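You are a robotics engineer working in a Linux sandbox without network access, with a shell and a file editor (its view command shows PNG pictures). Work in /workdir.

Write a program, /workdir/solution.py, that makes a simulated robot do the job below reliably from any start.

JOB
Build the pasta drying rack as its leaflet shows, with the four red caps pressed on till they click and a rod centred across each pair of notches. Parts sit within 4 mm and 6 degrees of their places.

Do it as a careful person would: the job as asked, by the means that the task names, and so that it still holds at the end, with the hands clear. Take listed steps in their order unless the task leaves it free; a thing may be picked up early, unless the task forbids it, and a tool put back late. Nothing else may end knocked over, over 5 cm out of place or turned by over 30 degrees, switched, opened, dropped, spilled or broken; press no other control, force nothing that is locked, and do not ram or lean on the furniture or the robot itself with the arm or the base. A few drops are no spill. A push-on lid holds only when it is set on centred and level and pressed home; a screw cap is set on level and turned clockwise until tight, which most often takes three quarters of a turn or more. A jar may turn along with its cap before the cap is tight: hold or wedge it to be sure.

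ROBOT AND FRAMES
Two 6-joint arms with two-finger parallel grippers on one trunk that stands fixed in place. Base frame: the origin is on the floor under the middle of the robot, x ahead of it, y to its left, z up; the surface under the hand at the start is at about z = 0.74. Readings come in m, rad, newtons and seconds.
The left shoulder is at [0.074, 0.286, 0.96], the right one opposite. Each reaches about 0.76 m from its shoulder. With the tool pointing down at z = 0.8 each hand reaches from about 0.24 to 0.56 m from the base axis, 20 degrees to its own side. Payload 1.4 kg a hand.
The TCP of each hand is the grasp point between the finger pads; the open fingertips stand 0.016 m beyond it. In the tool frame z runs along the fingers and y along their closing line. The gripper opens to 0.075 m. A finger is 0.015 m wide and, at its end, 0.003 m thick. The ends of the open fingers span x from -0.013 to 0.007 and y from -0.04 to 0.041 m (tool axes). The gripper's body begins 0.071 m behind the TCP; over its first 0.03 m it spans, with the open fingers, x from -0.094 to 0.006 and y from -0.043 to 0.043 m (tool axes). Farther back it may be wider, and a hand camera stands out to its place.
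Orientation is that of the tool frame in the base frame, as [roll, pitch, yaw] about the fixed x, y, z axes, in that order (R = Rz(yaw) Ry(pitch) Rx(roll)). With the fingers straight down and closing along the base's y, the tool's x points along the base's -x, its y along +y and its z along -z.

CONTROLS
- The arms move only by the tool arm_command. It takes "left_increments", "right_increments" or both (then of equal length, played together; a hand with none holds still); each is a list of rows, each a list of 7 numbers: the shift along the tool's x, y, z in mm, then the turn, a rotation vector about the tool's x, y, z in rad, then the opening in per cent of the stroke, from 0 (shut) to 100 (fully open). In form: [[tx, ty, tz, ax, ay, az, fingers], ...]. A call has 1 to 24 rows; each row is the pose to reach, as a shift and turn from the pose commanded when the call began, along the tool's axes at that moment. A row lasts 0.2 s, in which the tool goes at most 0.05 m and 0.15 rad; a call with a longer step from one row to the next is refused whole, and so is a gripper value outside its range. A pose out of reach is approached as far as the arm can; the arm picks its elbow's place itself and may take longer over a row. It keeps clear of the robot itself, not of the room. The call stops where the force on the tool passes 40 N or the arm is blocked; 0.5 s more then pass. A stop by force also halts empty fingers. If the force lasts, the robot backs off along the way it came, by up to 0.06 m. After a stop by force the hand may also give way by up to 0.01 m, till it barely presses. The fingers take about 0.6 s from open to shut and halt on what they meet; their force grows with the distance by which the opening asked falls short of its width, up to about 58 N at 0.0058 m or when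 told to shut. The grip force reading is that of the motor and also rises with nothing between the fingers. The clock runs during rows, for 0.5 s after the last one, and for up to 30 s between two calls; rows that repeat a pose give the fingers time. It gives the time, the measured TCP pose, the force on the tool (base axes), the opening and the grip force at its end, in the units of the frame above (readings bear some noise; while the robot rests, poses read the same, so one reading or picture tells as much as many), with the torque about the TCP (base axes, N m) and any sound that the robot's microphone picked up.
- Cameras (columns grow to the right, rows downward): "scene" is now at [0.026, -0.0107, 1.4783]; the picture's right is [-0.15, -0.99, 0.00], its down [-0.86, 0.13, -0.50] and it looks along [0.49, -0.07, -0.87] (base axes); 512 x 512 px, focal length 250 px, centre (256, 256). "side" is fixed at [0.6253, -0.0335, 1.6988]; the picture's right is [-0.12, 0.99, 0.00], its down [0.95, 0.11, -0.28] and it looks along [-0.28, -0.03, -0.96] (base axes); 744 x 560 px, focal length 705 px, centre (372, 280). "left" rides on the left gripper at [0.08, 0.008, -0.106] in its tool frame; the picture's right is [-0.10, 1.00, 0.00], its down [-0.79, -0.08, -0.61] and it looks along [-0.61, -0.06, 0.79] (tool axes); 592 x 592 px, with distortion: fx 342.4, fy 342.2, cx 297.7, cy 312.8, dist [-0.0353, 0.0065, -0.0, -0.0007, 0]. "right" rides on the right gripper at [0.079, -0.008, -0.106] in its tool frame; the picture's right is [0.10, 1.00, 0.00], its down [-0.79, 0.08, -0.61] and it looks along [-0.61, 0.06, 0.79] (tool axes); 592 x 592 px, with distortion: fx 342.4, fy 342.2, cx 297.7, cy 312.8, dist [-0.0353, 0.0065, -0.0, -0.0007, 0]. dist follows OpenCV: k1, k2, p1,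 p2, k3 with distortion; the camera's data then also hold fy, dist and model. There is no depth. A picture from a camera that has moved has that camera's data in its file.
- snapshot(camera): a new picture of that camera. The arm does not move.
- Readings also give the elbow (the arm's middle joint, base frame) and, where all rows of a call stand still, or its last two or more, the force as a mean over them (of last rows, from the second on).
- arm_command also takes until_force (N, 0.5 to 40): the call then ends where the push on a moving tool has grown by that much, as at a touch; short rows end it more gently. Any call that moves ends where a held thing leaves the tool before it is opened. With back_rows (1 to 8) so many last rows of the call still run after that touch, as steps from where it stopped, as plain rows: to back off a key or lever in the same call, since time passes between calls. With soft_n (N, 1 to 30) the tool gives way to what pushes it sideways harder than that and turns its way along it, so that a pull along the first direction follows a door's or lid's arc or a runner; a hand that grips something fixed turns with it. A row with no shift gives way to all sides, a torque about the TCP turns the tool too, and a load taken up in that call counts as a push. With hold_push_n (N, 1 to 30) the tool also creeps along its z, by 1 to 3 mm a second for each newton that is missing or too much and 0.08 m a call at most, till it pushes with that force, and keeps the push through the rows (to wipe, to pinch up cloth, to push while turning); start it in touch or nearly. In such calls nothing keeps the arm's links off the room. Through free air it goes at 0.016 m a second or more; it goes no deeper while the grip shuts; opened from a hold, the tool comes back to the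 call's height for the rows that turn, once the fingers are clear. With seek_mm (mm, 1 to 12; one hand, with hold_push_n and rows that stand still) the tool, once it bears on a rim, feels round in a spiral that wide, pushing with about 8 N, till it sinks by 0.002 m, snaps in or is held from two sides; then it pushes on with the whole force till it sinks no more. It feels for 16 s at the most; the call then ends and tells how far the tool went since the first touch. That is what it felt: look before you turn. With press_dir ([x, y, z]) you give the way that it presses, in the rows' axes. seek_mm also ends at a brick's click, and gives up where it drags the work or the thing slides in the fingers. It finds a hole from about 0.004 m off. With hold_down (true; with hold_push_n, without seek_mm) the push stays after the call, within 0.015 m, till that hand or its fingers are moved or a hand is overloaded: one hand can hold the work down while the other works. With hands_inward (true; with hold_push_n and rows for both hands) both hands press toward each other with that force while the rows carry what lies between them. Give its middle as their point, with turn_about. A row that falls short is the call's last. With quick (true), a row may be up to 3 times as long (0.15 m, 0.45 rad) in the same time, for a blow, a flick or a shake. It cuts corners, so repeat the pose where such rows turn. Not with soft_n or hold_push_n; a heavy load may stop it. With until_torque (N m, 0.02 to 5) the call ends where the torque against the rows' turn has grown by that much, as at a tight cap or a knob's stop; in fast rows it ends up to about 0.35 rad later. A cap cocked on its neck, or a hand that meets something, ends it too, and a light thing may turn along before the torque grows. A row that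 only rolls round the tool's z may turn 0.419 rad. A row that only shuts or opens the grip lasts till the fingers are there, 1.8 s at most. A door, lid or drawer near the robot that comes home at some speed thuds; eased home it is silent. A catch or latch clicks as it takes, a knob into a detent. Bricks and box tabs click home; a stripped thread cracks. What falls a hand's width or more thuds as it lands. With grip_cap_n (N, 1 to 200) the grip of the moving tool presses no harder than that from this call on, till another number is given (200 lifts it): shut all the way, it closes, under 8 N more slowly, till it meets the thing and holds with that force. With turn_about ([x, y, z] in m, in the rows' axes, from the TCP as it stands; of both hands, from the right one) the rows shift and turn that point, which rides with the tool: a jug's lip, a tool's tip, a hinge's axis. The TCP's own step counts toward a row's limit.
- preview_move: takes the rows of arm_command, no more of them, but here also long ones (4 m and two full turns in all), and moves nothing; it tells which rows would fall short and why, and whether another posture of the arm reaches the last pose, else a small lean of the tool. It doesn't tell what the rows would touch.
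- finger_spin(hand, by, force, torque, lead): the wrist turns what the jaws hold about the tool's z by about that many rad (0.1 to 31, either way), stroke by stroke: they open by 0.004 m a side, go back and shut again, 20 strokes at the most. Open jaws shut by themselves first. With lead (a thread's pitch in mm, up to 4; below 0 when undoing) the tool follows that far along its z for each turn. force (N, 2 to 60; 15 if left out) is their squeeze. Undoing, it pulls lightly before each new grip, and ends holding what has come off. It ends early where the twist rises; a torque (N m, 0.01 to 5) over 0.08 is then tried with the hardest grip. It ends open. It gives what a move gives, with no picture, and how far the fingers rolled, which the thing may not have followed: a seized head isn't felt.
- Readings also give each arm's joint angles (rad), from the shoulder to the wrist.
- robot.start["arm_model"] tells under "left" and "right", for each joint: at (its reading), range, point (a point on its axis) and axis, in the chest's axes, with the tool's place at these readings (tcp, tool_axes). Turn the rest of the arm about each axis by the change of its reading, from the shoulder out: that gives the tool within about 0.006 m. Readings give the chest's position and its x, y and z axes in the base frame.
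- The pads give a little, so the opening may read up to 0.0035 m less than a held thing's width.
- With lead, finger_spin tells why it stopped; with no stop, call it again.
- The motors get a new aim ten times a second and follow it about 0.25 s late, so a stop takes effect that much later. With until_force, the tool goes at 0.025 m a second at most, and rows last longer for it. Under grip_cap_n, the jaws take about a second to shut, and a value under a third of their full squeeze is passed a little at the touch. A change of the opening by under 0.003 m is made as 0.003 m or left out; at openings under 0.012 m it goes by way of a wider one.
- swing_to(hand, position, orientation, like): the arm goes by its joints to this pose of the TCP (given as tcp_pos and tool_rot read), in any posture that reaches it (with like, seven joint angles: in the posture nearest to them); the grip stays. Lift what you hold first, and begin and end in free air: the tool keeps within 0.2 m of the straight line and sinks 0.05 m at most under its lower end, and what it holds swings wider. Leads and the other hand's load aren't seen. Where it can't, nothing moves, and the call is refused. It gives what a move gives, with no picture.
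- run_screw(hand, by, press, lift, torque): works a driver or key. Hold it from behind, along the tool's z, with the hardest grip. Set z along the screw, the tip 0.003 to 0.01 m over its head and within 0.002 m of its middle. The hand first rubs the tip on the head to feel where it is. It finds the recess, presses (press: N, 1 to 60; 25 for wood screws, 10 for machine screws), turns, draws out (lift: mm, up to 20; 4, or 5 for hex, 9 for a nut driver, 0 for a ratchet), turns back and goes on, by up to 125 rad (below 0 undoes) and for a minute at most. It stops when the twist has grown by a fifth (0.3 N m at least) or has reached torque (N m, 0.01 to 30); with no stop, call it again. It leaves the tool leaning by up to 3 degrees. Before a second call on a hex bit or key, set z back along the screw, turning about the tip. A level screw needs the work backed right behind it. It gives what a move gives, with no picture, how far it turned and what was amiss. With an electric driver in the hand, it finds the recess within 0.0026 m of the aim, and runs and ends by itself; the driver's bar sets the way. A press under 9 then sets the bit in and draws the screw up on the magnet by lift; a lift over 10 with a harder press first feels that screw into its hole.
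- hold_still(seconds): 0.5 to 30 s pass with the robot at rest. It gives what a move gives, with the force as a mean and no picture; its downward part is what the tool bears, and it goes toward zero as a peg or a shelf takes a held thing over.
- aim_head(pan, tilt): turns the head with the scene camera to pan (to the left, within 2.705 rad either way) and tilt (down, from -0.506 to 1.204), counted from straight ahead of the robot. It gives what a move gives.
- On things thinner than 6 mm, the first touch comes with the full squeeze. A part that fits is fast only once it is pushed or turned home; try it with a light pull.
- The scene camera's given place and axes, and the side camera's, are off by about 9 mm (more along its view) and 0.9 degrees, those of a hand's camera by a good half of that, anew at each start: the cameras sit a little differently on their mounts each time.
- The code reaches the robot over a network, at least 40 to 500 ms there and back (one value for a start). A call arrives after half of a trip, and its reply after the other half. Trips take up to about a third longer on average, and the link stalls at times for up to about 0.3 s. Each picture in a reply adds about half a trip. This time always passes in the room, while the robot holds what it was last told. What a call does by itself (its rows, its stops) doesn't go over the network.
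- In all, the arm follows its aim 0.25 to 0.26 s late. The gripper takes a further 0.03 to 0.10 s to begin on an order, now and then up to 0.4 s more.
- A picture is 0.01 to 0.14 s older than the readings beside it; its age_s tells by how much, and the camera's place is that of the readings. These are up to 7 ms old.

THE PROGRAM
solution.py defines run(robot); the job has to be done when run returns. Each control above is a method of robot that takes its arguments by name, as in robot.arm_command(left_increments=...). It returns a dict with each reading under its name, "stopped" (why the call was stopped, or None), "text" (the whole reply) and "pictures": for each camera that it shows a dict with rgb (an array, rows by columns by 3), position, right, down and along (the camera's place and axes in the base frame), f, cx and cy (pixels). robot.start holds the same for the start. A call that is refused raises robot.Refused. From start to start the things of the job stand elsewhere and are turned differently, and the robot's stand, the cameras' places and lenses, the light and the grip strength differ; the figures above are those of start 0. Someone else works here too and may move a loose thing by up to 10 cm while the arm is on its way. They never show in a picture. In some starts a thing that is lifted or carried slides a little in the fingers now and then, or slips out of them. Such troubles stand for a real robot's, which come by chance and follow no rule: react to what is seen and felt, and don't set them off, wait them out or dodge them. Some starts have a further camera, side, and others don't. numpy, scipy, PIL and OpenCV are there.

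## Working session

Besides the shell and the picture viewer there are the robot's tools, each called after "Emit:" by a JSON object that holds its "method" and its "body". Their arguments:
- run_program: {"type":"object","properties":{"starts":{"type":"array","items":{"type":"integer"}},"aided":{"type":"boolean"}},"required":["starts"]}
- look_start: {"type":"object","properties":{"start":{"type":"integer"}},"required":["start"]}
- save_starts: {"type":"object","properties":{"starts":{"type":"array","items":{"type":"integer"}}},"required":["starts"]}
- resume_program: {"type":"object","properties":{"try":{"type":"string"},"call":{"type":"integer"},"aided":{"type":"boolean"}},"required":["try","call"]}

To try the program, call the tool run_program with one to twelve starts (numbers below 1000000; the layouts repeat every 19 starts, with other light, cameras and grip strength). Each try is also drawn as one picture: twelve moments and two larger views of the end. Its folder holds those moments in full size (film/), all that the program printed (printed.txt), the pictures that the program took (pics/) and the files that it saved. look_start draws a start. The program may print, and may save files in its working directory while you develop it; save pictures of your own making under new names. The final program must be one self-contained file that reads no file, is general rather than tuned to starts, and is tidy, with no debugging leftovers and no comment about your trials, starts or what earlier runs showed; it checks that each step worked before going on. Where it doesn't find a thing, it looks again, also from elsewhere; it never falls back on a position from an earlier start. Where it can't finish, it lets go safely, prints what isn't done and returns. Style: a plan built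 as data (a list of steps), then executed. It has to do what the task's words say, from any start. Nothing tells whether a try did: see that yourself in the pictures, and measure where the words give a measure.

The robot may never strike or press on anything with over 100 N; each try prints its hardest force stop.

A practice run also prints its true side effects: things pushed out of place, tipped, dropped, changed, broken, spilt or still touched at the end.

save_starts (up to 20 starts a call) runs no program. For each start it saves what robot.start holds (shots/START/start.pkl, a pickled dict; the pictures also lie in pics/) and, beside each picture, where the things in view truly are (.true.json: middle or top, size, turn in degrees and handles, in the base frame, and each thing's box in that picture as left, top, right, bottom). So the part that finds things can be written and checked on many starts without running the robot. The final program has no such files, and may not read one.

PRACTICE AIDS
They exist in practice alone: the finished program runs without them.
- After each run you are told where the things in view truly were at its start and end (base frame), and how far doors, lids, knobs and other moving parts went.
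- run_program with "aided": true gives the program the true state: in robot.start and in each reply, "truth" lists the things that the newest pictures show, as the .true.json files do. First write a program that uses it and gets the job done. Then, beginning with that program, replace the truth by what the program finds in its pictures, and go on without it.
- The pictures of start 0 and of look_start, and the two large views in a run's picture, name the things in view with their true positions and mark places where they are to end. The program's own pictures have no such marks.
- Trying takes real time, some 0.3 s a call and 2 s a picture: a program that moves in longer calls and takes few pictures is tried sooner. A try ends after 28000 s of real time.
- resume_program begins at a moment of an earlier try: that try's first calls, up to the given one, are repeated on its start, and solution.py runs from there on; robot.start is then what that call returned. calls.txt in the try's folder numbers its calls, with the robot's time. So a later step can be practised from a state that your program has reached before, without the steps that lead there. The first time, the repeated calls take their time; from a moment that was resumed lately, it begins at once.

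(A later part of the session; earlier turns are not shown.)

```bash
cd /workdir && cat src/a_geom.py src/b_shapes.py src/h_search.py
```

```text
"""Builds the pasta drying rack: posts into the base, rails onto the posts, caps onto the pins, rods into the notches.

The hand cameras find the parts. One Kalman filter holds the parts' poses together with the errors of the arms'
readings, so every move is aimed by what was last seen, and every step is checked in a new picture.
"""
import itertools
from collections import namedtuple
from contextlib import suppress
from functools import cached_property, partial

import cv2
import numpy as np
from scipy import ndimage
from scipy.sparse.csgraph import dijkstra
from scipy.spatial import ConvexHull

# ---------------------------------------------------------------- poses

UP = np.array([0.0, 0.0, 1.0])


def unit(v):
    return v / np.maximum(np.linalg.norm(v, axis=-1, keepdims=True), 1e-12)


def skew(v):
    return np.array([[0, -v[2], v[1]], [v[2], 0, -v[0]], [-v[1], v[0], 0]])


def shift(x=0.0, y=0.0, z=0.0):
    pose = np.eye(4)
    pose[:3, 3] = x, y, z
    return pose


def turn(axis, angle):
    """Rotation about the x (0), y (1) or z (2) axis."""
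    pose, i, j = np.eye(4), (axis + 1) % 3, (axis + 2) % 3
    pose[i, i] = pose[j, j] = np.cos(angle)
    pose[j, i] = np.sin(angle)
    pose[i, j] = -pose[j, i]
    return pose


def turn_about(point, axis, angle):
    return shift(*point) @ turn(axis, angle) @ shift(*-point)


def twist(v):
    """The pose with shift v[:3] and rotation vector v[3:]."""
    pose = shift(*v[:3])
    pose[:3, :3] = cv2.Rodrigues(np.array(v[3:], float))[0]
    return pose


def untwist(pose):
    r = pose[:3, :3]
    axis = np.array([r[2, 1] - r[1, 2], r[0, 2] - r[2, 0], r[1, 0] - r[0, 1]]) / 2
    return np.r_[pose[:3, 3], unit(axis) * np.arctan2(np.linalg.norm(axis), (np.trace(r) - 1) / 2)]


def inverse(pose):
    out = np.eye(4)
    out[:3, :3] = pose[:3, :3].T
    out[:3, 3] = -pose[:3, 3] @ pose[:3, :3]
    return out


def carry(pose, points):
    return np.asarray(points) @ pose[:3, :3].T + pose[:3, 3]


def adjoint(pose):
    """Takes a small motion given in a frame's own axes to the same motion about the world's origin."""
    out = np.zeros((6, 6))
    out[:3, :3] = out[3:, 3:] = pose[:3, :3]
    out[:3, 3:] = skew(pose[:3, 3]) @ pose[:3, :3]
    return out


def from_reading(position, angles):
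    return shift(*position) @ turn(2, angles[2]) @ turn(1, angles[1]) @ turn(0, angles[0])


def to_angles(pose):
    return [np.arctan2(pose[2, 1], pose[2, 2]), -np.arcsin(pose[2, 0]), np.arctan2(pose[1, 0], pose[0, 0])]


def heading(v):
    return np.arctan2(v[1], v[0])


def hand_pose(position, yaw, tilt):
    """The tool at a position, facing yaw, its fingers tilted forward from straight down."""
    return shift(*position) @ turn(2, yaw) @ turn(1, np.pi - tilt)


# ---------------------------------------------------------------- arm kinematics

SIDE = {'left': -1, 'right': 1}
JOINT_RANGE = np.array([[-2.58, 3.0], [-1.535, 2.059], [0.035, 3.054], [-1.535, 1.535], [0.035, 3.106],
                        [-2.059, 2.059]])
SHOULDER_OFFSET, UPPER_ARM, FOREARM, FOREARM_OFFSET, WRIST_DROP = 0.02, 0.264, 0.245, 0.06, 0.074
WRIST_TO_TCP = np.array([0.044, 0.0, 0.1663])


def arm_root(hand):
    return shift(0.06, -0.3 * SIDE[hand], 0.96)


def links(hand, q):
    """The frames after each of the six joints, then the tool's."""
    side = SIDE[hand]
    steps = [turn(2, side * q[0]),
             shift(x=SHOULDER_OFFSET) @ turn(1, q[1]),
             shift(z=UPPER_ARM) @ turn(1, q[2] - np.pi / 2),
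             shift(FOREARM, 0, FOREARM_OFFSET) @ turn(1, q[3] - np.pi / 2),
             shift(z=-WRIST_DROP) @ turn(0, side * (np.pi / 2 - q[4])),
             turn(2, -side * q[5]),
             turn(1, np.pi) @ shift(*WRIST_TO_TCP)]
    return list(itertools.accumulate(steps, np.matmul, initial=arm_root(hand)))[1:]


def joint_motions(hand, frames):
    """One column a joint: the motion about the world's origin that a turn of it gives."""
    side = SIDE[hand]
    axes = np.array([sign * frame[:3, k] for frame, k, sign in
                     zip(frames, (2, 1, 1, 1, 0, 2), (side, 1, 1, 1, -side, -side))])
    return np.vstack([np.cross([frame[:3, 3] for frame in frames[:6]], axes).T, axes.T])


def point_motions(hand, q, point):
    """How a point that rides with the tool moves with each joint."""
    motions = joint_motions(hand, links(hand, q))
    return motions[:3] - skew(point) @ motions[3:]


def joints_for(hand, pose):
    """The joint angles for a tool pose, elbow up, or None beyond reach."""
    side = SIDE[hand]
    wrist = carry(pose, -WRIST_TO_TCP) - arm_root(hand)[:3, 3]
    azimuth = heading(wrist)
    m = turn(2, -azimuth) @ pose @ turn(1, np.pi)
    pitch, lean, roll = np.arctan2(m[0, 2], m[2, 2]), -np.arcsin(np.clip(m[1, 2], -1, 1)), np.arctan2(m[1, 0], m[1, 1])
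    out = np.hypot(*wrist[:2]) - SHOULDER_OFFSET + WRIST_DROP * np.sin(pitch)
    up = wrist[2] + WRIST_DROP * np.cos(pitch)
    lower = np.hypot(FOREARM, FOREARM_OFFSET)
    cosine = (out ** 2 + up ** 2 - UPPER_ARM ** 2 - lower ** 2) / (2 * UPPER_ARM * lower)
    if abs(cosine) >= 1:
        return None
    bend = np.arccos(cosine)
    q1 = np.arctan2(out, up) - np.arctan2(lower * np.sin(bend), UPPER_ARM + lower * cosine)
    q2 = bend + np.arctan2(FOREARM_OFFSET, FOREARM)
    return np.array([side * azimuth, q1, q2, pitch - q1 - q2 + np.pi, np.pi / 2 - side * lean, -side * roll])


def joint_room(q):
    """How far the joints are from their limits and the elbow from being stretched out."""
    if q is None:
        return -1.0
    return min((q - JOINT_RANGE[:, 0]).min(), (JOINT_RANGE[:, 1] - q).min(), (q[2] - 0.5) / 2)


# ---------------------------------------------------------------- shapes

TAN, RED, BROWN, BRIGHT, NEAR_TAN, NEAR_RED, OTHER = range(7)


class Solid:
    """A convex piece: corners for its outline, face planes for rays and gaps, and points on its skin."""

    def __init__(self, corners, every=1, spacing=0.007):
        self.corners = np.array(corners, float)
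        hull = ConvexHull(self.corners[::every])
        self.planes = np.unique(hull.equations.round(6), axis=0)
        skin = []
        for a, b, c in hull.points[hull.simplices]:
            n = int(max(np.linalg.norm(b - a), np.linalg.norm(c - a), np.linalg.norm(c - b)) / spacing) + 1
            u, v = np.nonzero(np.add.outer(np.arange(n + 1), np.arange(n + 1)) <= n)
            skin.append(a + np.outer(u / n, b - a) + np.outer(v / n, c - a))
        skin = np.vstack(skin)
        skin = skin[np.argsort(-np.linalg.norm(skin - skin.mean(0), axis=1))]
        self.skin = skin[np.unique(np.floor(skin / spacing), axis=0, return_index=True)[1]]


class Shape:
    """A thing of one colour, made of convex pieces, with round holes (x, y, z, radius) in its top or underside."""

    def __init__(self, colour, solids, holes=()):
        self.colour, self.solids, self.holes = colour, solids, holes
        self.planes = np.vstack([solid.planes for solid in solids])
        self.starts = np.cumsum([0] + [len(solid.planes) for solid in solids[:-1]])
        self.skin = np.vstack([solid.skin for solid in solids])
        self.corners = np.vstack([solid.corners for solid in solids])
        self.middle = (self.corners.min(0) + self.corners.max(0)) / 2

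    def resting(self, angle):
        """Its pose on level ground, tipped forward by an angle, with its middle over the origin."""
        pose = turn(1, angle) @ shift(*-self.middle)
        return shift(z=-carry(pose, self.corners)[:, 2].min()) @ pose


def box(xs, ys, zs, spacing=0.007):
    return Solid(list(itertools.product(xs, ys, zs)), spacing=spacing)


def circle(radius, z=0.0, n=48):
    angles = np.arange(n) * 2 * np.pi / n
    return np.c_[radius * np.cos(angles), radius * np.sin(angles), np.full(n, z)]


def lathe(*profile, centre=(0, 0, 0), spacing=0.007):
    """A turned piece with (radius, z) along its profile."""
    return Solid(np.vstack([circle(radius, z) for radius, z in profile]) + centre, 4, spacing)


def tube(radius, low, high):
    return lathe(*[(radius, z) for z in np.linspace(low, high, 5)])


# The base's origin is the middle of its top, a post's its lower shoulder, a rail's and a cap's the middle of the
# underside, a rod's its middle. Posts, caps and rods have their axis along z, rails and the base their length along y.
TABLE_Z = 0.74
BASE_HEIGHT, HOLE_X, HOLE_Y = 0.028, 0.052, 0.110
TENON, POST_BODY, PIN = 0.021, 0.150, 0.034
POST_RADIUS, PIN_RADIUS = 0.009, 0.004
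RAIL_HEIGHT, NOTCH_FLOOR, NOTCH_PITCH, NOTCH_WIDTH, CHAMFER = 0.022, 0.011, 0.033, 0.0134, 0.0015
NOTCHES = NOTCH_PITCH * (np.arange(6) - 2.5)
CAP_RADIUS, CAP_HEIGHT = 0.0109, 0.0205
ROD_RADIUS, ROD_LENGTH = 0.006, 0.19
CORNERS = [(x * HOLE_X, y * HOLE_Y) for x, y in ((1, 1), (1, -1), (-1, 1), (-1, -1))]


def tooth(low, high):
    """The stretch of a rail between two notches, or between a notch and the rail's end."""
    tops = [y if abs(y) > HOLE_Y else y + inward * CHAMFER for y, inward in ((low, 1), (high, -1))]
    section = [(y, z) for y in (low, high) for z in (0.0, RAIL_HEIGHT - CHAMFER)] + [(y, RAIL_HEIGHT) for y in tops]
    return Solid([(x, y, z) for x in (-0.01, 0.01) for y, z in section])


def rail_solids():
    walls = np.r_[-0.122, np.add.outer(NOTCHES, [-NOTCH_WIDTH / 2, NOTCH_WIDTH / 2]).ravel(), 0.122]
    return [box((-0.01, 0.01), (-0.122, 0.122), (0, NOTCH_FLOOR))] + [tooth(*ends) for ends in walls.reshape(-1, 2)]


BASE = Shape(BROWN, [box((-0.07, 0.07), (-0.128, 0.128), (-BASE_HEIGHT, 0), 0.03)],
             [(x, y, 0.0, 0.006) for x, y in CORNERS])
POST = Shape(TAN, [tube(POST_RADIUS, 0, POST_BODY),
                   lathe((0.0045, -TENON), (0.0059, -TENON + 0.002), (0.0059, 0)),
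                   lathe((PIN_RADIUS, POST_BODY), (PIN_RADIUS, POST_BODY + PIN - 0.003), (0.002, POST_BODY + PIN))])
RAIL = Shape(BROWN, rail_solids(), [(0.0, y, z, 0.0044) for y in (-HOLE_Y, HOLE_Y) for z in (0.0, RAIL_HEIGHT)])
CAP = Shape(RED, [lathe((CAP_RADIUS, 0), (CAP_RADIUS, 0.016), (0.0096, 0.0192), (0.006, 0.0202), (0.002, CAP_HEIGHT))],
            [(0.0, 0.0, 0.0, PIN_RADIUS)])
ROD = Shape(TAN, [tube(ROD_RADIUS, -ROD_LENGTH / 2, ROD_LENGTH / 2)])

# A finger in the tool's axes, its inner face at y = 0: (z, x of its far edge, thickness) from the tip back.
FINGER_SECTIONS = [(0.016, -0.005, 0.003), (-0.0105, -0.026, 0.0075), (-0.03, -0.05, 0.0155), (-0.042, -0.094, 0.021),
                   (-0.068, -0.094, 0.026)]
FINGER_TIPS = np.array([[0.0065, -0.039, 0.016], [0.0065, 0.039, 0.016]])
PADS = np.array([-0.003, 0, 0.006])
STROKE = 0.075


def finger(side):
    pieces = zip(FINGER_SECTIONS, FINGER_SECTIONS[1:])
    return Shape(OTHER, [Solid([(x, side * y, z) for z, far, thick in ends for x in (far, 0.007) for y in (0, thick)],
                               spacing=0.005 if ends[0][0] > 0 else 0.01) for ends in pieces])


FINGERS = {side: finger(side) for side in (-1, 1)}
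PALM = Shape(OTHER, [box((-0.1, 0.007), (-0.043, 0.043), (-0.095, -0.062), 0.012),
                     lathe((0.031, -0.2), (0.031, -0.095), centre=(-0.044, 0, 0), spacing=0.02)])
CAMERA = Shape(OTHER, [Solid(carry(shift(0.086, 0, -0.121) @ turn(1, -0.68), box(*[(-0.013, 0.013)] * 3).corners)),
                       box((-0.02, 0.07), (-0.012, 0.012), (-0.125, -0.106), 0.012)])
WRIST = Shape(OTHER, [box((-0.035, 0.09), (-0.035, 0.035), (-0.108, 0.035), 0.025)])
LOWER_ARM = Shape(OTHER, [box((-0.03, FOREARM), (-0.035, 0.035), (0.0, 0.095), 0.03)])
UPPER_LINK = Shape(OTHER, [box((-0.04, 0.04), (-0.04, 0.04), (0, UPPER_ARM), 1.0)])
SIGHT_LINE = np.linspace([0.07, 0, -0.09], [0.04, 0, -0.04], 8)
TABLE = Shape(OTHER, [box((0, 1.2), (-1, 1), (0.6, TABLE_Z), 1.0)])
TRUNK = Shape(OTHER, [box((-0.08, 0.167), (-0.46, 0.46), (0.792, 0.862), 1.0)])
NECK = Shape(OTHER, [lathe((0.05, 0.86), (0.05, 1.5), spacing=1.0)])
PEDESTAL = Shape(OTHER, [lathe((0.06, -0.1), (0.06, 0.04), spacing=1.0)])
# The room that the leaflet takes where it leans back from its foot, and the two bars of the rods' cradle.
LEAFLET = Shape(OTHER, [Solid([(x, y, z) for y in (-0.22, 0.22) for x, z in ((-0.006, 0), (0.16, 0.3), (0.16, 0))],
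                              spacing=1.0)])
CRADLE = Shape(OTHER, [box((x - 0.006, x + 0.006), (-0.08, 0.08), (0, 0.017), 1.0) for x in (-0.06, 0.06)])


def arm_pieces(hand, q, opening, tool=None):
    """The shapes of a hand and its lower arm, each with its pose."""
    frames = links(hand, q)
    tool = frames[-1] if tool is None else tool
    return [(FINGERS[side], tool @ shift(y=side * opening / 2)) for side in FINGERS] + [
        (PALM, tool), (CAMERA, tool @ shift(y=-0.007 * SIDE[hand])), (WRIST, frames[3]), (LOWER_ARM, frames[2])]


class Scene:
    """Shapes at their poses, to cast rays at and to measure gaps to."""

    def __init__(self, pieces):
        self.pieces = pieces
        self.colours = np.array([shape.colour for shape, _ in pieces] + [OTHER])

    @cached_property
    def boxes(self):
        corners = [carry(pose, shape.corners) for shape, pose in self.pieces]
        return np.array([points.min(0) for points in corners]), np.array([points.max(0) for points in corners])

    @cached_property
    def slender(self):
        """The skins of the wooden and red pieces, which would fit between the points of a coarser skin."""
        return np.vstack([carry(pose, shape.skin) for shape, pose in self.pieces if shape.colour != OTHER] + [UP * 9])

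    def hit(self, rays):
        """For each ray from the origin the number of the piece that it meets first (-1 for none), and how far off."""
        first, distance = np.full(len(rays), -1), np.full(len(rays), np.inf)
        for number, (shape, pose) in enumerate(self.pieces):
            planes = (shape.planes @ inverse(pose)).astype(np.float32)
            slope = planes[:, :3] @ rays.T.astype(np.float32) + 1e-12
            reach = -planes[:, 3:] / slope
            enter = np.maximum.reduceat(np.where(slope < 0, reach, -np.inf), shape.starts)
            leave = np.minimum.reduceat(np.where(slope > 0, reach, np.inf), shape.starts)
            enter = np.where((enter < leave) & (enter > 0), enter, np.inf).min(0)
            first, distance = np.where(enter < distance, number, first), np.minimum(enter, distance)
        return first, distance

    def gap(self, points, enough=0.03):
        """The least distance of the points from the pieces, if it is less than enough."""
        (lows, highs), points, reach = self.boxes, points.T.copy(), max(enough, 0.0)
        for k in np.nonzero((lows < points.max(1) + reach).all(1) & (highs > points.min(1) - reach).all(1))[0]:
            near = points[:, ((points > lows[k, :, None] - reach) & (points < highs[k, :, None] + reach)).all(0)]
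            if near.size:
                shape, pose = self.pieces[k]
                planes = shape.planes @ inverse(pose)
                enough = min(enough, np.maximum.reduceat(planes[:, :3] @ near + planes[:, 3:], shape.starts).min())
                reach = max(enough, 0.0)
        return enough


# ---------------------------------------------------------------- looking for the parts

Sighting = namedtuple('Sighting', 'view pixels pose')
LOOK_HEIGHT = 1.03
HEADROOM = Shape(OTHER, [box((0.15, 1.0), (-0.6, 0.6), (TABLE_Z, 0.965), 1.0)]), np.eye(4)
# Spots of the table to look at, each from so many sides.
SURVEY = {'right': [((0.29, -0.28), 1), ((0.28, -0.06), 1), ((0.45, -0.08), 4), ((0.6, -0.12), 1), ((0.45, -0.32), 2)],
          'left': [((0.42, 0.18), 2), ((0.45, -0.04), 4), ((0.29, 0.04), 1)]}


def lookouts(arm, spot, count, seed=0):
    """Joint vectors, as unlike each other as can be, from which the camera sees a spot well clear of the fingers."""
    options = []
    for swerve, tilt, slope in itertools.product(np.linspace(-0.45, 0.45, 7), np.linspace(0, 0.5, 6), (0.33, 0.12)):
        pose = hand_pose((0, 0, LOOK_HEIGHT), heading(spot - arm_root(arm.hand)[:2, 3]) + swerve, tilt)
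        eye, ray = (pose @ arm.to_camera)[:3, 3], pose[:3, :3] @ [-slope, 0, 1]
        pose = shift(*(spot - (eye + ray * (TABLE_Z - eye[2]) / ray[2])[:2])) @ pose
        q = joints_for(arm.hand, pose)
        room = min(joint_room(q), 0.1) + min(pose[0, 3] - 0.22, 0) + 0.2 * slope - 0.001 * (abs(swerve) + tilt)
        if joint_room(q) > 0.02:
            options.append((room, q))
    options.sort(key=lambda option: -option[0])
    options = np.array([q for room, q in options if room > options[0][0] - 0.03]).reshape(-1, 6)
    chosen = list(options[np.random.default_rng(seed).integers(len(options), size=1) if seed else slice(1)])
    while 0 < len(chosen) < count:
        chosen.append(options[np.linalg.norm(options[:, None] - chosen, axis=2).min(1).argmax()])
    return chosen


def look_at(arm, spots):
    """Views of some spots of the table, each from as many sides as it says. The arm stays above everything."""
    world, views = arm.world, []
    goals = [q for spot, count in spots for q in lookouts(arm, np.array(spot), count, world.searches)]
    try:
        while goals:
            world.headroom = [HEADROOM] if views or not world.furniture else []
            arm.grip = STROKE if world.headroom else arm.grip
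            arm.travel(goals.pop(joint_distance(np.array(goals), arm.q).argmin()))
            views.append(arm.picture(keep=True))
    finally:
        world.headroom = []
    return views


def sight_base(arm, views, sightings):
    """Adds to the sightings the views that show all the base's holes. While these are few, it adds more views."""
    new = views
    for last in (False, False, True):
        found = [(view, arm.world.base_holes(view)) for view in new]
        sightings += [Sighting(view, *holes) for view, holes in found if holes]
        if last or not sightings or sum(sighting.view in views for sighting in sightings) >= 4:
            return
        arm.world.searches += 1
        new = look_at(arm, [(np.median([sighting.pose[:2, 3] for sighting in sightings], 0), 3)])
        views += new


def find_base(world, sightings):
    """Finds the base and, by it, the errors of the arms' readings."""
    note('sightings', [view.stance.hand[0] for view, _, _ in sightings])  #dev
    before = world.belief.save()
    while all(sum(view.stance.hand == hand for view, _, _ in sightings) >= 2 for hand in SIDE):
        world.seated['base'] = Part(world.belief, BASES, sightings[0].pose, [0.05, 0.05, 2e-4, 0.001, 0.001, 0.2])
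        errors = world.calibrate([(view, pixels) for view, pixels, _ in sightings])
        note('errors', errors.round(1))  #dev
        if errors.max() < 0.8:
            world.parts = [world.base]
            return
        world.belief.restore(before)
        del sightings[errors.argmax()]
    raise Trouble('the base is not seen well enough')


def survey(world):
    """Looks the table over from above and finds all the parts, those that may hide others first."""
    views, sightings = [], []
    for hand, spots in SURVEY.items():
        own = look_at(world.arms[hand], spots)
        world.arms[hand].find_camera(own)
        if not world.parts:
            sight_base(world.arms[hand], own, sightings)
        views += own
    world.searches += 1
    flush(Recorder.current)  #dev
    if not world.parts:
        find_base(world, sightings)
    for kind in (RAILS, RODS, POSTS, CAPS):
        world.discover(views, kind)
        if len(world.all(kind)) < kind.count:
            raise Trouble(f'not every {kind.name} is seen')
        if kind is POSTS and not world.furniture:
            world.add_furniture(views)
    world.worktop = ConvexHull(np.vstack([carry(part.pose, part.shape.skin)[:, :2] for part in world.parts])).equations
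    truth_check(world)  #dev


def search(world, part):
    """Finds a lost part again: round where it last was, else anywhere on the table."""
    spot, views = part.pose[:2, 3], []
    arms = sorted((arm for arm in world.arms.values() if not arm.load),
                  key=lambda arm: np.linalg.norm(arm_root(arm.hand)[:2, 3] - spot))
    rounds = [(arm, [(spot, 4)]) for arm in arms] + [(arm, SURVEY[arm.hand]) for arm in arms]
    for (arm, spots), needed in zip(rounds, np.linspace(0.74, 0.58, len(rounds))):
        world.searches += 1
        new = look_at(arm, spots)
        views += new
        world.take_stock(new)
        if new and world.find_again(views, part, needed):
            truth_check(world, [part])  #dev
            return
    raise Trouble(f'a {part.kind.name} is not found again')
```

```bash
cd /workdir && cat src/f_arm.py src/c_belief.py
```

```text
# ---------------------------------------------------------------- moving an arm

STIFFNESS = np.array([80.0, 80.0, 80.0, 10.0, 10.0, 10.0])
FRICTION_LAGS = np.array([[-0.004, -0.011, -0.013, -0.012, -0.008, -0.007], [0.004, 0.011, 0.009, 0.012, 0.008, 0.007]])
JOINTS = np.arange(6)
JOINT_LEVERS = np.array([0.45, 0.45, 0.35, 0.3, 0.25, 0.12])
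TRAVEL_GAP, SNAG_RADIUS, FREE_LEAD = 0.022, 0.015, 0.028


def joint_distance(a, b):
    return np.linalg.norm((a - b) * JOINT_LEVERS, axis=-1)


class Arm:
    """An arm with its camera. Its aim is the joint vector last commanded, which the soft joints trail. Its snags are
    joint vectors at which it has met something, to be kept away from for the rest of a step."""

    def __init__(self, robot, world, hand):
        self.robot, self.world, self.hand = robot, world, hand
        self.aim = self.read_joints(robot.start)
        self.stance = Stance(world.belief, hand, self.aim)
        self.to_camera = inverse(links(hand, self.aim)[-1]) @ camera_pose(robot.start['pictures'][hand])
        self.mount = Frame(world.belief, None, self.to_camera, [0.004, 0.004, 0.008, 0.008, 0.008, 0.008])
        self.lags, self.snags = FRICTION_LAGS.copy(), []
        self.opening = self.grip = STROKE
        self.load = self.cast = None
        self.clicked = self.resting = False

    @property
    def q(self):
        return self.stance.q

    @property
    def pose(self):
        return self.stance.pose

    @property
    def emptied(self):
        """Whether the load has slipped out of the fingers."""
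        return self.load is not None and self.opening < ROD_RADIUS

    def linearised(self):
        return self.stance.linearised()

    def read_joints(self, reply):
        """The joint angles that agree best with both their own readings and the tool's."""
        q = np.delete(reply[f'{self.hand}_joint angles'], 2)
        frames, weights = links(self.hand, q), np.repeat([4.0, 1.3], 3)
        to_tool = inverse(frames[-1])
        miss = untwist(to_tool @ from_reading(reply[f'{self.hand}_tcp_pos'], reply[f'{self.hand}_tool_rot'])) * weights
        slope = adjoint(to_tool) @ joint_motions(self.hand, frames) * weights[:, None]
        return q + np.linalg.solve(slope.T @ slope + np.eye(6), slope.T @ miss)

    def take_reading(self, reply):
        self.stance.move_to(self.read_joints(reply))
        self.opening, self.resting = reply[f'{self.hand}_opening'], False
        self.clicked |= 'snap' in reply['text'] or 'click' in reply['text']

    def picture(self, keep=False):
        """A new view. One to keep has a stance of its own, so that it stays true when the arm moves on."""
        picture = self.robot.snapshot(camera=self.hand)['pictures'][self.hand]
        self.cast = self.cast or colour_cast(picture['rgb'])
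        stance = Stance(self.world.belief, self.hand, self.q, self.stance.errors) if keep else self.stance
        return View(picture, self.cast, stance, self.mount, self.opening)

    def find_camera(self, views):
        """Corrects the camera's place on the hand by the open fingers, which alone stay dark in all the views."""
        picture = dict(views[0].picture, rgb=np.max([view.rgb for view in views], 0))
        self.world.take_fingertips(View(picture, self.cast, self.stance, self.mount, self.opening))

    # ------------------------------------------------------------ commands

    def swing(self, q):
        """Goes to joint angles whatever was commanded before."""
        pose = links(self.hand, q)[-1]
        self.take_reading(self.robot.swing_to(hand=self.hand, position=pose[:3, 3].tolist(),
                                              orientation=[float(a) for a in to_angles(pose)]))
        self.aim = q

    def command(self, aims):
        """Plays joint aims, a row each, with more rows between those too far apart for one."""
        rows, last = [], self.aim
        for aim in aims:
            aim = np.clip(aim, *(JOINT_RANGE + [0.01, -0.01]).T)
            aim[2] = max(aim[2], 0.4)
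            step = untwist(inverse(links(self.hand, last)[-1]) @ links(self.hand, aim)[-1])
            count = int(max(np.linalg.norm(step[:3]) / 0.04, np.linalg.norm(step[3:]) / 0.12)) + 1
            rows += list(np.linspace(last, aim, count + 1)[1:])
            last = aim
        for first in range(0, len(rows), 24):
            batch, start = rows[first:first + 24], inverse(links(self.hand, self.aim)[-1])
            steps = [untwist(start @ links(self.hand, q)[-1]) * np.repeat([1000, 1], 3) for q in batch]
            reply = self.robot.arm_command(**{f'{self.hand}_increments': [
                step.tolist() + [100 * self.grip / STROKE] for step in steps]})
            self.take_reading(reply)
            self.aim = batch[-1]
            if reply['stopped'] or 'out of reach' in reply['text']:
                note(reply['text'].splitlines()[-2:], reply['text'].splitlines()[0])  #dev
                self.swing(self.q)
                self.snags += [] if self.emptied else [self.q]
                raise Trouble(f'the {self.hand} arm was stopped: {reply["stopped"] or "out of reach"}')

    def check_free(self):
        """Makes sure that the tool trails its aim by no more than it does in free air."""
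        if np.linalg.norm((links(self.hand, self.aim)[-1] - links(self.hand, self.q)[-1])[:3, 3]) > FREE_LEAD:
            self.relax()
            self.snags.append(self.q)
            raise Trouble(f'something is in the way of the {self.hand} hand')

    def set_grip(self, width):
        self.grip = min(width, STROKE)
        self.command([self.aim] * 3)

    def follow(self, path, pace):
        """Moves through joint vectors, pace metres a row, leading each joint by what friction holds it back."""
        aims, last, lead = [], self.q, self.aim - self.q
        for q in path:
            lead = np.where(np.abs(q - last) > 0.003, self.lags[(q > last).astype(int), JOINTS], lead)
            aims += list(np.linspace(last, q, int(joint_distance(q, last) / pace) + 2) + lead)
            last = q
        self.command(aims)

    def steer(self, pose, points, free=True):
        """Takes a short step to a pose, for the sake of some points that ride with the tool. A joint that starts from
        rest within its friction moves less exactly than one that goes on, so as few of them as will do are moved."""
        q, frames = self.q, links(self.hand, self.q)
        effect = [point_motions(self.hand, q, point) * [[1], [1], [0.4]] for point in carry(frames[-1], points)]
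        effect = np.vstack([np.vstack(effect) / np.sqrt(len(effect)), 0.06 * joint_motions(self.hand, frames)[3:],
                            0.02 * np.eye(6)])
        wanted, lag = effect @ (self.readings_for(pose) - q), self.aim - q
        back, ahead = self.lags.mean(0) + 0.8 * (self.lags - self.lags.mean(0))
        options = []
        for moved in itertools.product((0, 1), repeat=6):
            step = np.linalg.lstsq(effect * moved, wanted, rcond=None)[0] * moved
            lead = np.where(step > 0, np.maximum(lag, ahead), np.where(step < 0, np.minimum(lag, back), lag))
            doubt = (0.0003 * np.array(moved) + np.minimum(0.15 * np.abs(lead - lag), 0.0012)) * effect
            options.append((np.sum((effect @ step - wanted) ** 2) + np.sum(doubt ** 2), step, lead))
        _, step, lead = min(options, key=lambda option: option[0])
        self.command(np.linspace(q, q + step, int(np.linalg.norm(wanted) / 0.002) + 2)[1:] + lead)
        note('   steer', mm(step), 'lead', mm(lead), 'got', mm(self.q - q)) if VERBOSE else 0  #dev
        if free:
            slid = np.nonzero((self.q - q) * np.sign(step) > 0.002)[0]
            way = (step[slid] > 0).astype(int)
            self.lags[way, slid] += 0.5 * np.clip((self.aim - self.q)[slid] - self.lags[way, slid], -0.006, 0.006)

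    def readings_for(self, pose):
        q = self.stance.readings_for(pose)
        if joint_room(q) < -0.02:
            raise Trouble(f'the {self.hand} arm does not reach there')
        return q

    def line_to(self, pose):
        """Joint vectors along the straight way to a pose."""
        start = self.pose
        step = untwist(inverse(start) @ pose)
        count = int(np.linalg.norm(step[:3]) / 0.02) + 1
        return [self.readings_for(start @ twist(step * k / count)) for k in range(1, count + 1)]

    def glide(self, pose, pace=0.012):
        self.follow(self.line_to(pose), pace)

    def rise(self, height):
        """Goes straight up, as far as the arm reaches."""
        way = [self.stance.readings_for(shift(z=z) @ self.pose) for z in np.linspace(0, height, 6)[1:]]
        self.follow(list(itertools.takewhile(lambda q: joint_room(q) > -0.02, way)), 0.012)

    def yield_to(self, force, point):
        """How far the aim must lie beyond the joints for the tool to press down on a point with this force."""
        read = carry(links(self.hand, self.q)[-1] @ inverse(self.pose), point)
        down = links(self.hand, self.q)[-1][:3, :3] @ self.pose[:3, :3].T @ -UP
        return point_motions(self.hand, self.q, read).T @ down * force / STIFFNESS

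    def relax(self):
        """Takes all push off, without moving."""
        self.command(np.linspace(self.aim, self.q, int(joint_distance(self.aim, self.q) / 0.015) + 3)[1:])

    # ------------------------------------------------------------ keeping clear

    def obstacles(self):
        pieces = self.world.pieces([self.load]) + self.world.headroom
        for other in self.world.arms.values():
            if other is not self and other.resting:
                pieces += arm_pieces(other.hand, other.q, other.opening)
        return Scene(pieces)

    def gaps(self, scene, q, opening, extra):
        """How clear of a scene the fingers are at these readings, with extra points in the tool's axes, and how clear
        the rest of the arm is. The robot keeps off its trunk by its readings, so it also counts where they put it."""
        tool, true = self.stance.pose_at(q), self.stance.true_joints(q)
        pieces = arm_pieces(self.hand, true, opening, tool)
        skins = [carry(tool, extra)] + [carry(pose, shape.skin) for shape, pose in pieces]
        own = [(UPPER_LINK, links(self.hand, true)[1]), (TRUNK, tool @ inverse(links(self.hand, q)[-1]))]
        gap = min([0.03] + [0.2 * (joint_distance(q, snag) - SNAG_RADIUS) for snag in self.snags])
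        gap = scene.gap(np.vstack(skins[3:]), Scene(own).gap(np.vstack(skins[:-2]), gap))
        return np.array([scene.gap(np.vstack(skins[:3])), Scene(pieces[2:]).gap(scene.slender, gap)])

    def gap(self, *arguments):
        return self.gaps(*arguments).min()

    def swings(self):
        """The poses, in the tool's axes, that a load held off its middle would pass if it swung down on the pads."""
        lever = self.load.local[:3] @ np.r_[self.load.shape.middle, 1] - PADS if self.load else np.zeros(3)
        down = -UP @ self.pose[:3, :3]
        across, along = np.cross(lever, down)[1], lever @ down
        angles = np.arange(0.12, np.arctan2(abs(across), along), 0.12) if abs(across) > 0.012 else []
        return [turn_about(PADS, 1, np.sign(across) * angle) @ self.load.local for angle in angles]

    def harmless_swings(self, *postures):
        """The load's skin at each of its swings, as far as these stay clear of the rack in some postures."""
        rack, tools = self.world.rack(), [self.stance.pose_at(q) for q in postures]
        skins = (carry(swing, self.load.shape.skin[::2]) for swing in self.swings()[:9])
        return list(itertools.takewhile(lambda skin: all(rack.gap(carry(tool, skin)) > 0.01 for tool in tools), skins))

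    def find_path(self, goal):
        """Joint vectors that lead clear of everything to the goal, from a road map that is checked as it is needed."""
        scene, load = self.obstacles(), carry(self.load.local, self.load.shape.skin) if self.load else np.zeros((0, 3))
        opening, random = max(self.opening, self.grip), np.random.default_rng(0)
        ends = np.array([self.q, goal])
        end_gaps = np.array([self.gap(scene, q, opening, load) for q in ends])
        rack, swung = self.world.rack(), np.array(self.harmless_swings(*ends)).reshape(-1, 3)

        def clear(q, margin):
            needed = min(margin, *(end_gaps - 0.002 + 0.12 * joint_distance(q, ends)))
            if len(swung) and margin > TRAVEL_GAP / 2 and rack.gap(carry(self.stance.pose_at(q), swung)) < 0.004:
                return False
            return self.gap(scene, q, opening, load) > needed

        def passable(a, b, margin):
            between = np.linspace(a, b, int(joint_distance(a, b) / 0.015) + 3)[1:-1]
            return all(clear(q, margin) for q in random.permutation(between))

        def stations():
            for end, rise in itertools.product(ends, np.arange(0.04, 0.25, 0.04)):
                yield self.stance.readings_for(shift(z=rise) @ self.stance.pose_at(end))
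            for _ in range(2000):
                share, wander = np.clip(random.uniform(-0.3, 1.3), 0, 1), random.uniform(0.1, 1)
                pose = links(self.hand, ends[0] + share * (ends[1] - ends[0]))[-1]
                pose = shift(*wander * random.normal(0, 0.08, 2), random.uniform(-0.02, 0.2)) @ pose
                yield joints_for(self.hand, pose @ twist(np.r_[0, 0, 0, wander * random.normal(0, 0.2, 3)]))

        for count, margin in ((0, TRAVEL_GAP), (50, TRAVEL_GAP), (100, TRAVEL_GAP * 0.7), (150, TRAVEL_GAP * 0.45)):
            free = (q for q in stations() if joint_room(q) > 0.04 and clear(q, margin))
            nodes, checked = np.array([*ends, *itertools.islice(free, count)]), set()
            costs = joint_distance(nodes[:, None], nodes) ** 1.3 + 0.03
            for _ in range(6 * count + 1):
                before, route = dijkstra(costs, indices=1, return_predecessors=True)[1], [0]
                while before[route[-1]] >= 0:
                    route.append(before[route[-1]])
                if len(route) == 1:
                    break
                for a, b in zip(route, route[1:]):
                    if (a, b) not in checked and not passable(nodes[a], nodes[b], margin):
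                        costs[a, b] = costs[b, a] = 0
                        break
                    checked.add((a, b))
                else:
                    return list(nodes[route[1:]])
        raise Trouble(f'the {self.hand} arm finds no clear way')

    def travel(self, goal):
        """Goes to joint readings through free air, once the other arm is out of the way."""
        for other in self.world.arms.values():
            if other is not self:
                other.rest()
        self.go(goal)

    def go(self, goal):
        for q in self.find_path(goal):
            self.follow([q], 0.025 if self.load else 0.04)
            self.check_free()

    def draw_up(self):
        """Lets the empty fingers go of whatever they may touch, and lifts them as far as there is room."""
        if self.grip < self.opening + 0.004:
            self.set_grip(self.opening + 0.01)
        scene, height, none = self.obstacles(), 0.0, np.zeros((0, 3))
        needed = min(self.gap(scene, self.q, self.opening, none) - 0.002, 0.003)
        while height < 0.08:
            q = self.stance.readings_for(shift(z=height + 0.01) @ self.pose)
            if joint_room(q) < 0 or self.gap(scene, q, self.opening, none) < needed:
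                break
            height += 0.01
        self.rise(height)

    def rest(self):
        if not self.resting:
            side = SIDE[self.hand]
            self.go(joints_for(self.hand, hand_pose((0.24, -0.44 * side, 1.04), -0.65 * side, 0.2)))
            self.resting = True


# ---------------------------------------------------------------- the estimate

def covariance(sigma):
    """From standard deviations, or from a matrix whose columns are the independent errors."""
    return np.diag(np.square(sigma)) if np.ndim(sigma) == 1 else sigma @ sigma.T


class Belief:
    """A Kalman filter over blocks of unknowns."""

    def __init__(self):
        self.mean, self.cov = np.zeros(0), np.zeros((0, 0))

    def save(self):
        return self.mean.copy(), self.cov.copy()

    def restore(self, saved):
        self.mean, self.cov = (array.copy() for array in saved)

    def block(self, sigma):
        """Adds unknowns of mean zero and gives their indices."""
        index = len(self.mean) + np.arange(len(sigma))
        self.mean, self.cov = np.pad(self.mean, (0, len(sigma))), np.pad(self.cov, (0, len(sigma)))
        self.cov[index, index] = np.square(sigma)
        return index

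    def remake(self, index, source, sigma):
        """Lets a block's error be a linear function of the present errors (rows of source), plus new noise."""
        cross = source @ self.cov
        self.cov[index, :], self.cov[:, index] = cross, cross.T
        self.cov[np.ix_(index, index)] = cross @ source.T + covariance(sigma)

    def fade(self, index, keep, sigma):
        """Keeps a share of what is known of a block, and adds new noise."""
        self.mean[index] *= keep
        self.remake(index, np.eye(len(self.mean))[index] * np.reshape(keep, (-1, 1)), sigma)

    def observe(self, misfit, rounds=3):
        """Takes in measurements: misfit() gives their errors in standard deviations, and the errors' derivatives."""
        prior = self.mean.copy()
        for _ in range(rounds):
            error, slope = misfit()
            cross = self.cov @ slope.T
            gain = np.linalg.solve(slope @ cross + np.eye(len(error)), cross.T).T
            self.mean = prior + gain @ (slope @ (self.mean - prior) - error)
        self.cov -= gain @ cross.T
        self.cov = (self.cov + self.cov.T) / 2

    def tie(self, first, point, second, target, sigma):
        """States that a point of one frame lies at a point of another, within sigma along the other's axes."""
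        def misfit():
            (a, slope_a), (b, slope_b) = first.linearised(), second.linearised()
            at = carry(a, point)
            slope = b[:3, :3].T @ np.c_[np.eye(3), -skew(at)] @ (slope_a - slope_b)
            return (carry(inverse(b), at) - target) / sigma, slope / np.reshape(sigma, (3, 1))
        self.observe(misfit, 2)


class Frame:
    """A pose, known more or less well, relative to a parent frame or to the world."""

    def __init__(self, belief, parent, local, sigma):
        self.belief, self.index = belief, belief.block(np.zeros(6))
        self.put(parent, local, sigma)

    def put(self, parent, local, sigma):
        """Starts afresh from this guess."""
        self.parent, self.anchor = parent, local
        self.belief.fade(self.index, 0.0, sigma)

    def loosen(self, sigma, by=0.0):
        self.belief.fade(self.index, 1.0, sigma)
        self.belief.mean[self.index] += by

    def hand_over(self, parent, sigma):
        """Stays where it is, but goes with another parent from now on."""
        pose, slope = self.linearised()
        above, slope_above = parent.linearised() if parent else (np.eye(4), 0.0)
        self.parent, self.anchor = parent, inverse(above) @ pose
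        self.belief.mean[self.index] = 0
        self.belief.remake(self.index, adjoint(inverse(pose)) @ (slope - slope_above), sigma)

    @property
    def local(self):
        return self.anchor @ twist(self.belief.mean[self.index])

    @property
    def pose(self):
        return self.parent.pose @ self.local if self.parent else self.local

    def linearised(self):
        """The pose, and how it moves about the world's origin with each unknown."""
        above, slope = self.parent.linearised() if self.parent else (np.eye(4), np.zeros((6, len(self.belief.mean))))
        pose = above @ self.local
        slope[:, self.index] += adjoint(pose)
        return pose, slope


JOINT_PLAY = np.array([0.0025, 0.0015, 0.0015, 0.0015, 0.0015, 0.0015])
MID_POSTURE = np.array([0.5, 0.4, 1.4, 1.0, 1.57, 0.3])


class Stance:
    """Where a tool truly is at given joint readings. The joints have offsets, scale errors and play."""

    def __init__(self, belief, hand, q, errors=None):
        self.belief, self.hand, self.q = belief, hand, q
        self.errors = errors or (Frame(belief, None, arm_root(hand), [0.004, 0.004, 0.004, 0.015, 0.025, 0.002]),
                                 belief.block(np.full(6, 0.04)), belief.block(np.full(6, 0.015)))
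        self.play = belief.block(JOINT_PLAY)

    def move_to(self, q):
        keep = np.exp(-np.abs(q - self.q) / 0.02 - np.abs(q - self.q).max() / 0.3)
        self.belief.fade(self.play, keep, JOINT_PLAY * np.sqrt(1 - keep ** 2))
        self.q = q

    def true_joints(self, q):
        _, offset, scale = self.errors
        mean = self.belief.mean
        return q + mean[offset] + mean[scale] * (q - MID_POSTURE) + mean[self.play]

    def pose_at(self, q):
        return self.errors[0].pose @ inverse(arm_root(self.hand)) @ links(self.hand, self.true_joints(q))[-1]

    def readings_for(self, pose):
        """The joint readings at which the tool truly has this pose, or None beyond reach."""
        true = joints_for(self.hand, arm_root(self.hand) @ inverse(self.errors[0].pose) @ pose)
        if true is None:
            return None
        return MID_POSTURE + (true - self.true_joints(MID_POSTURE)) / (1 + self.belief.mean[self.errors[2]])

    @property
    def pose(self):
        return self.pose_at(self.q)

    def linearised(self):
        root, offset, scale = self.errors
        pose, slope = root.linearised()
        lean = pose @ inverse(arm_root(self.hand))
        frames = links(self.hand, self.true_joints(self.q))
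        motions = adjoint(lean) @ joint_motions(self.hand, frames)
        slope[:, offset] = slope[:, self.play] = motions
        slope[:, scale] = motions * (self.q - MID_POSTURE)
        return lean @ frames[-1], slope
```

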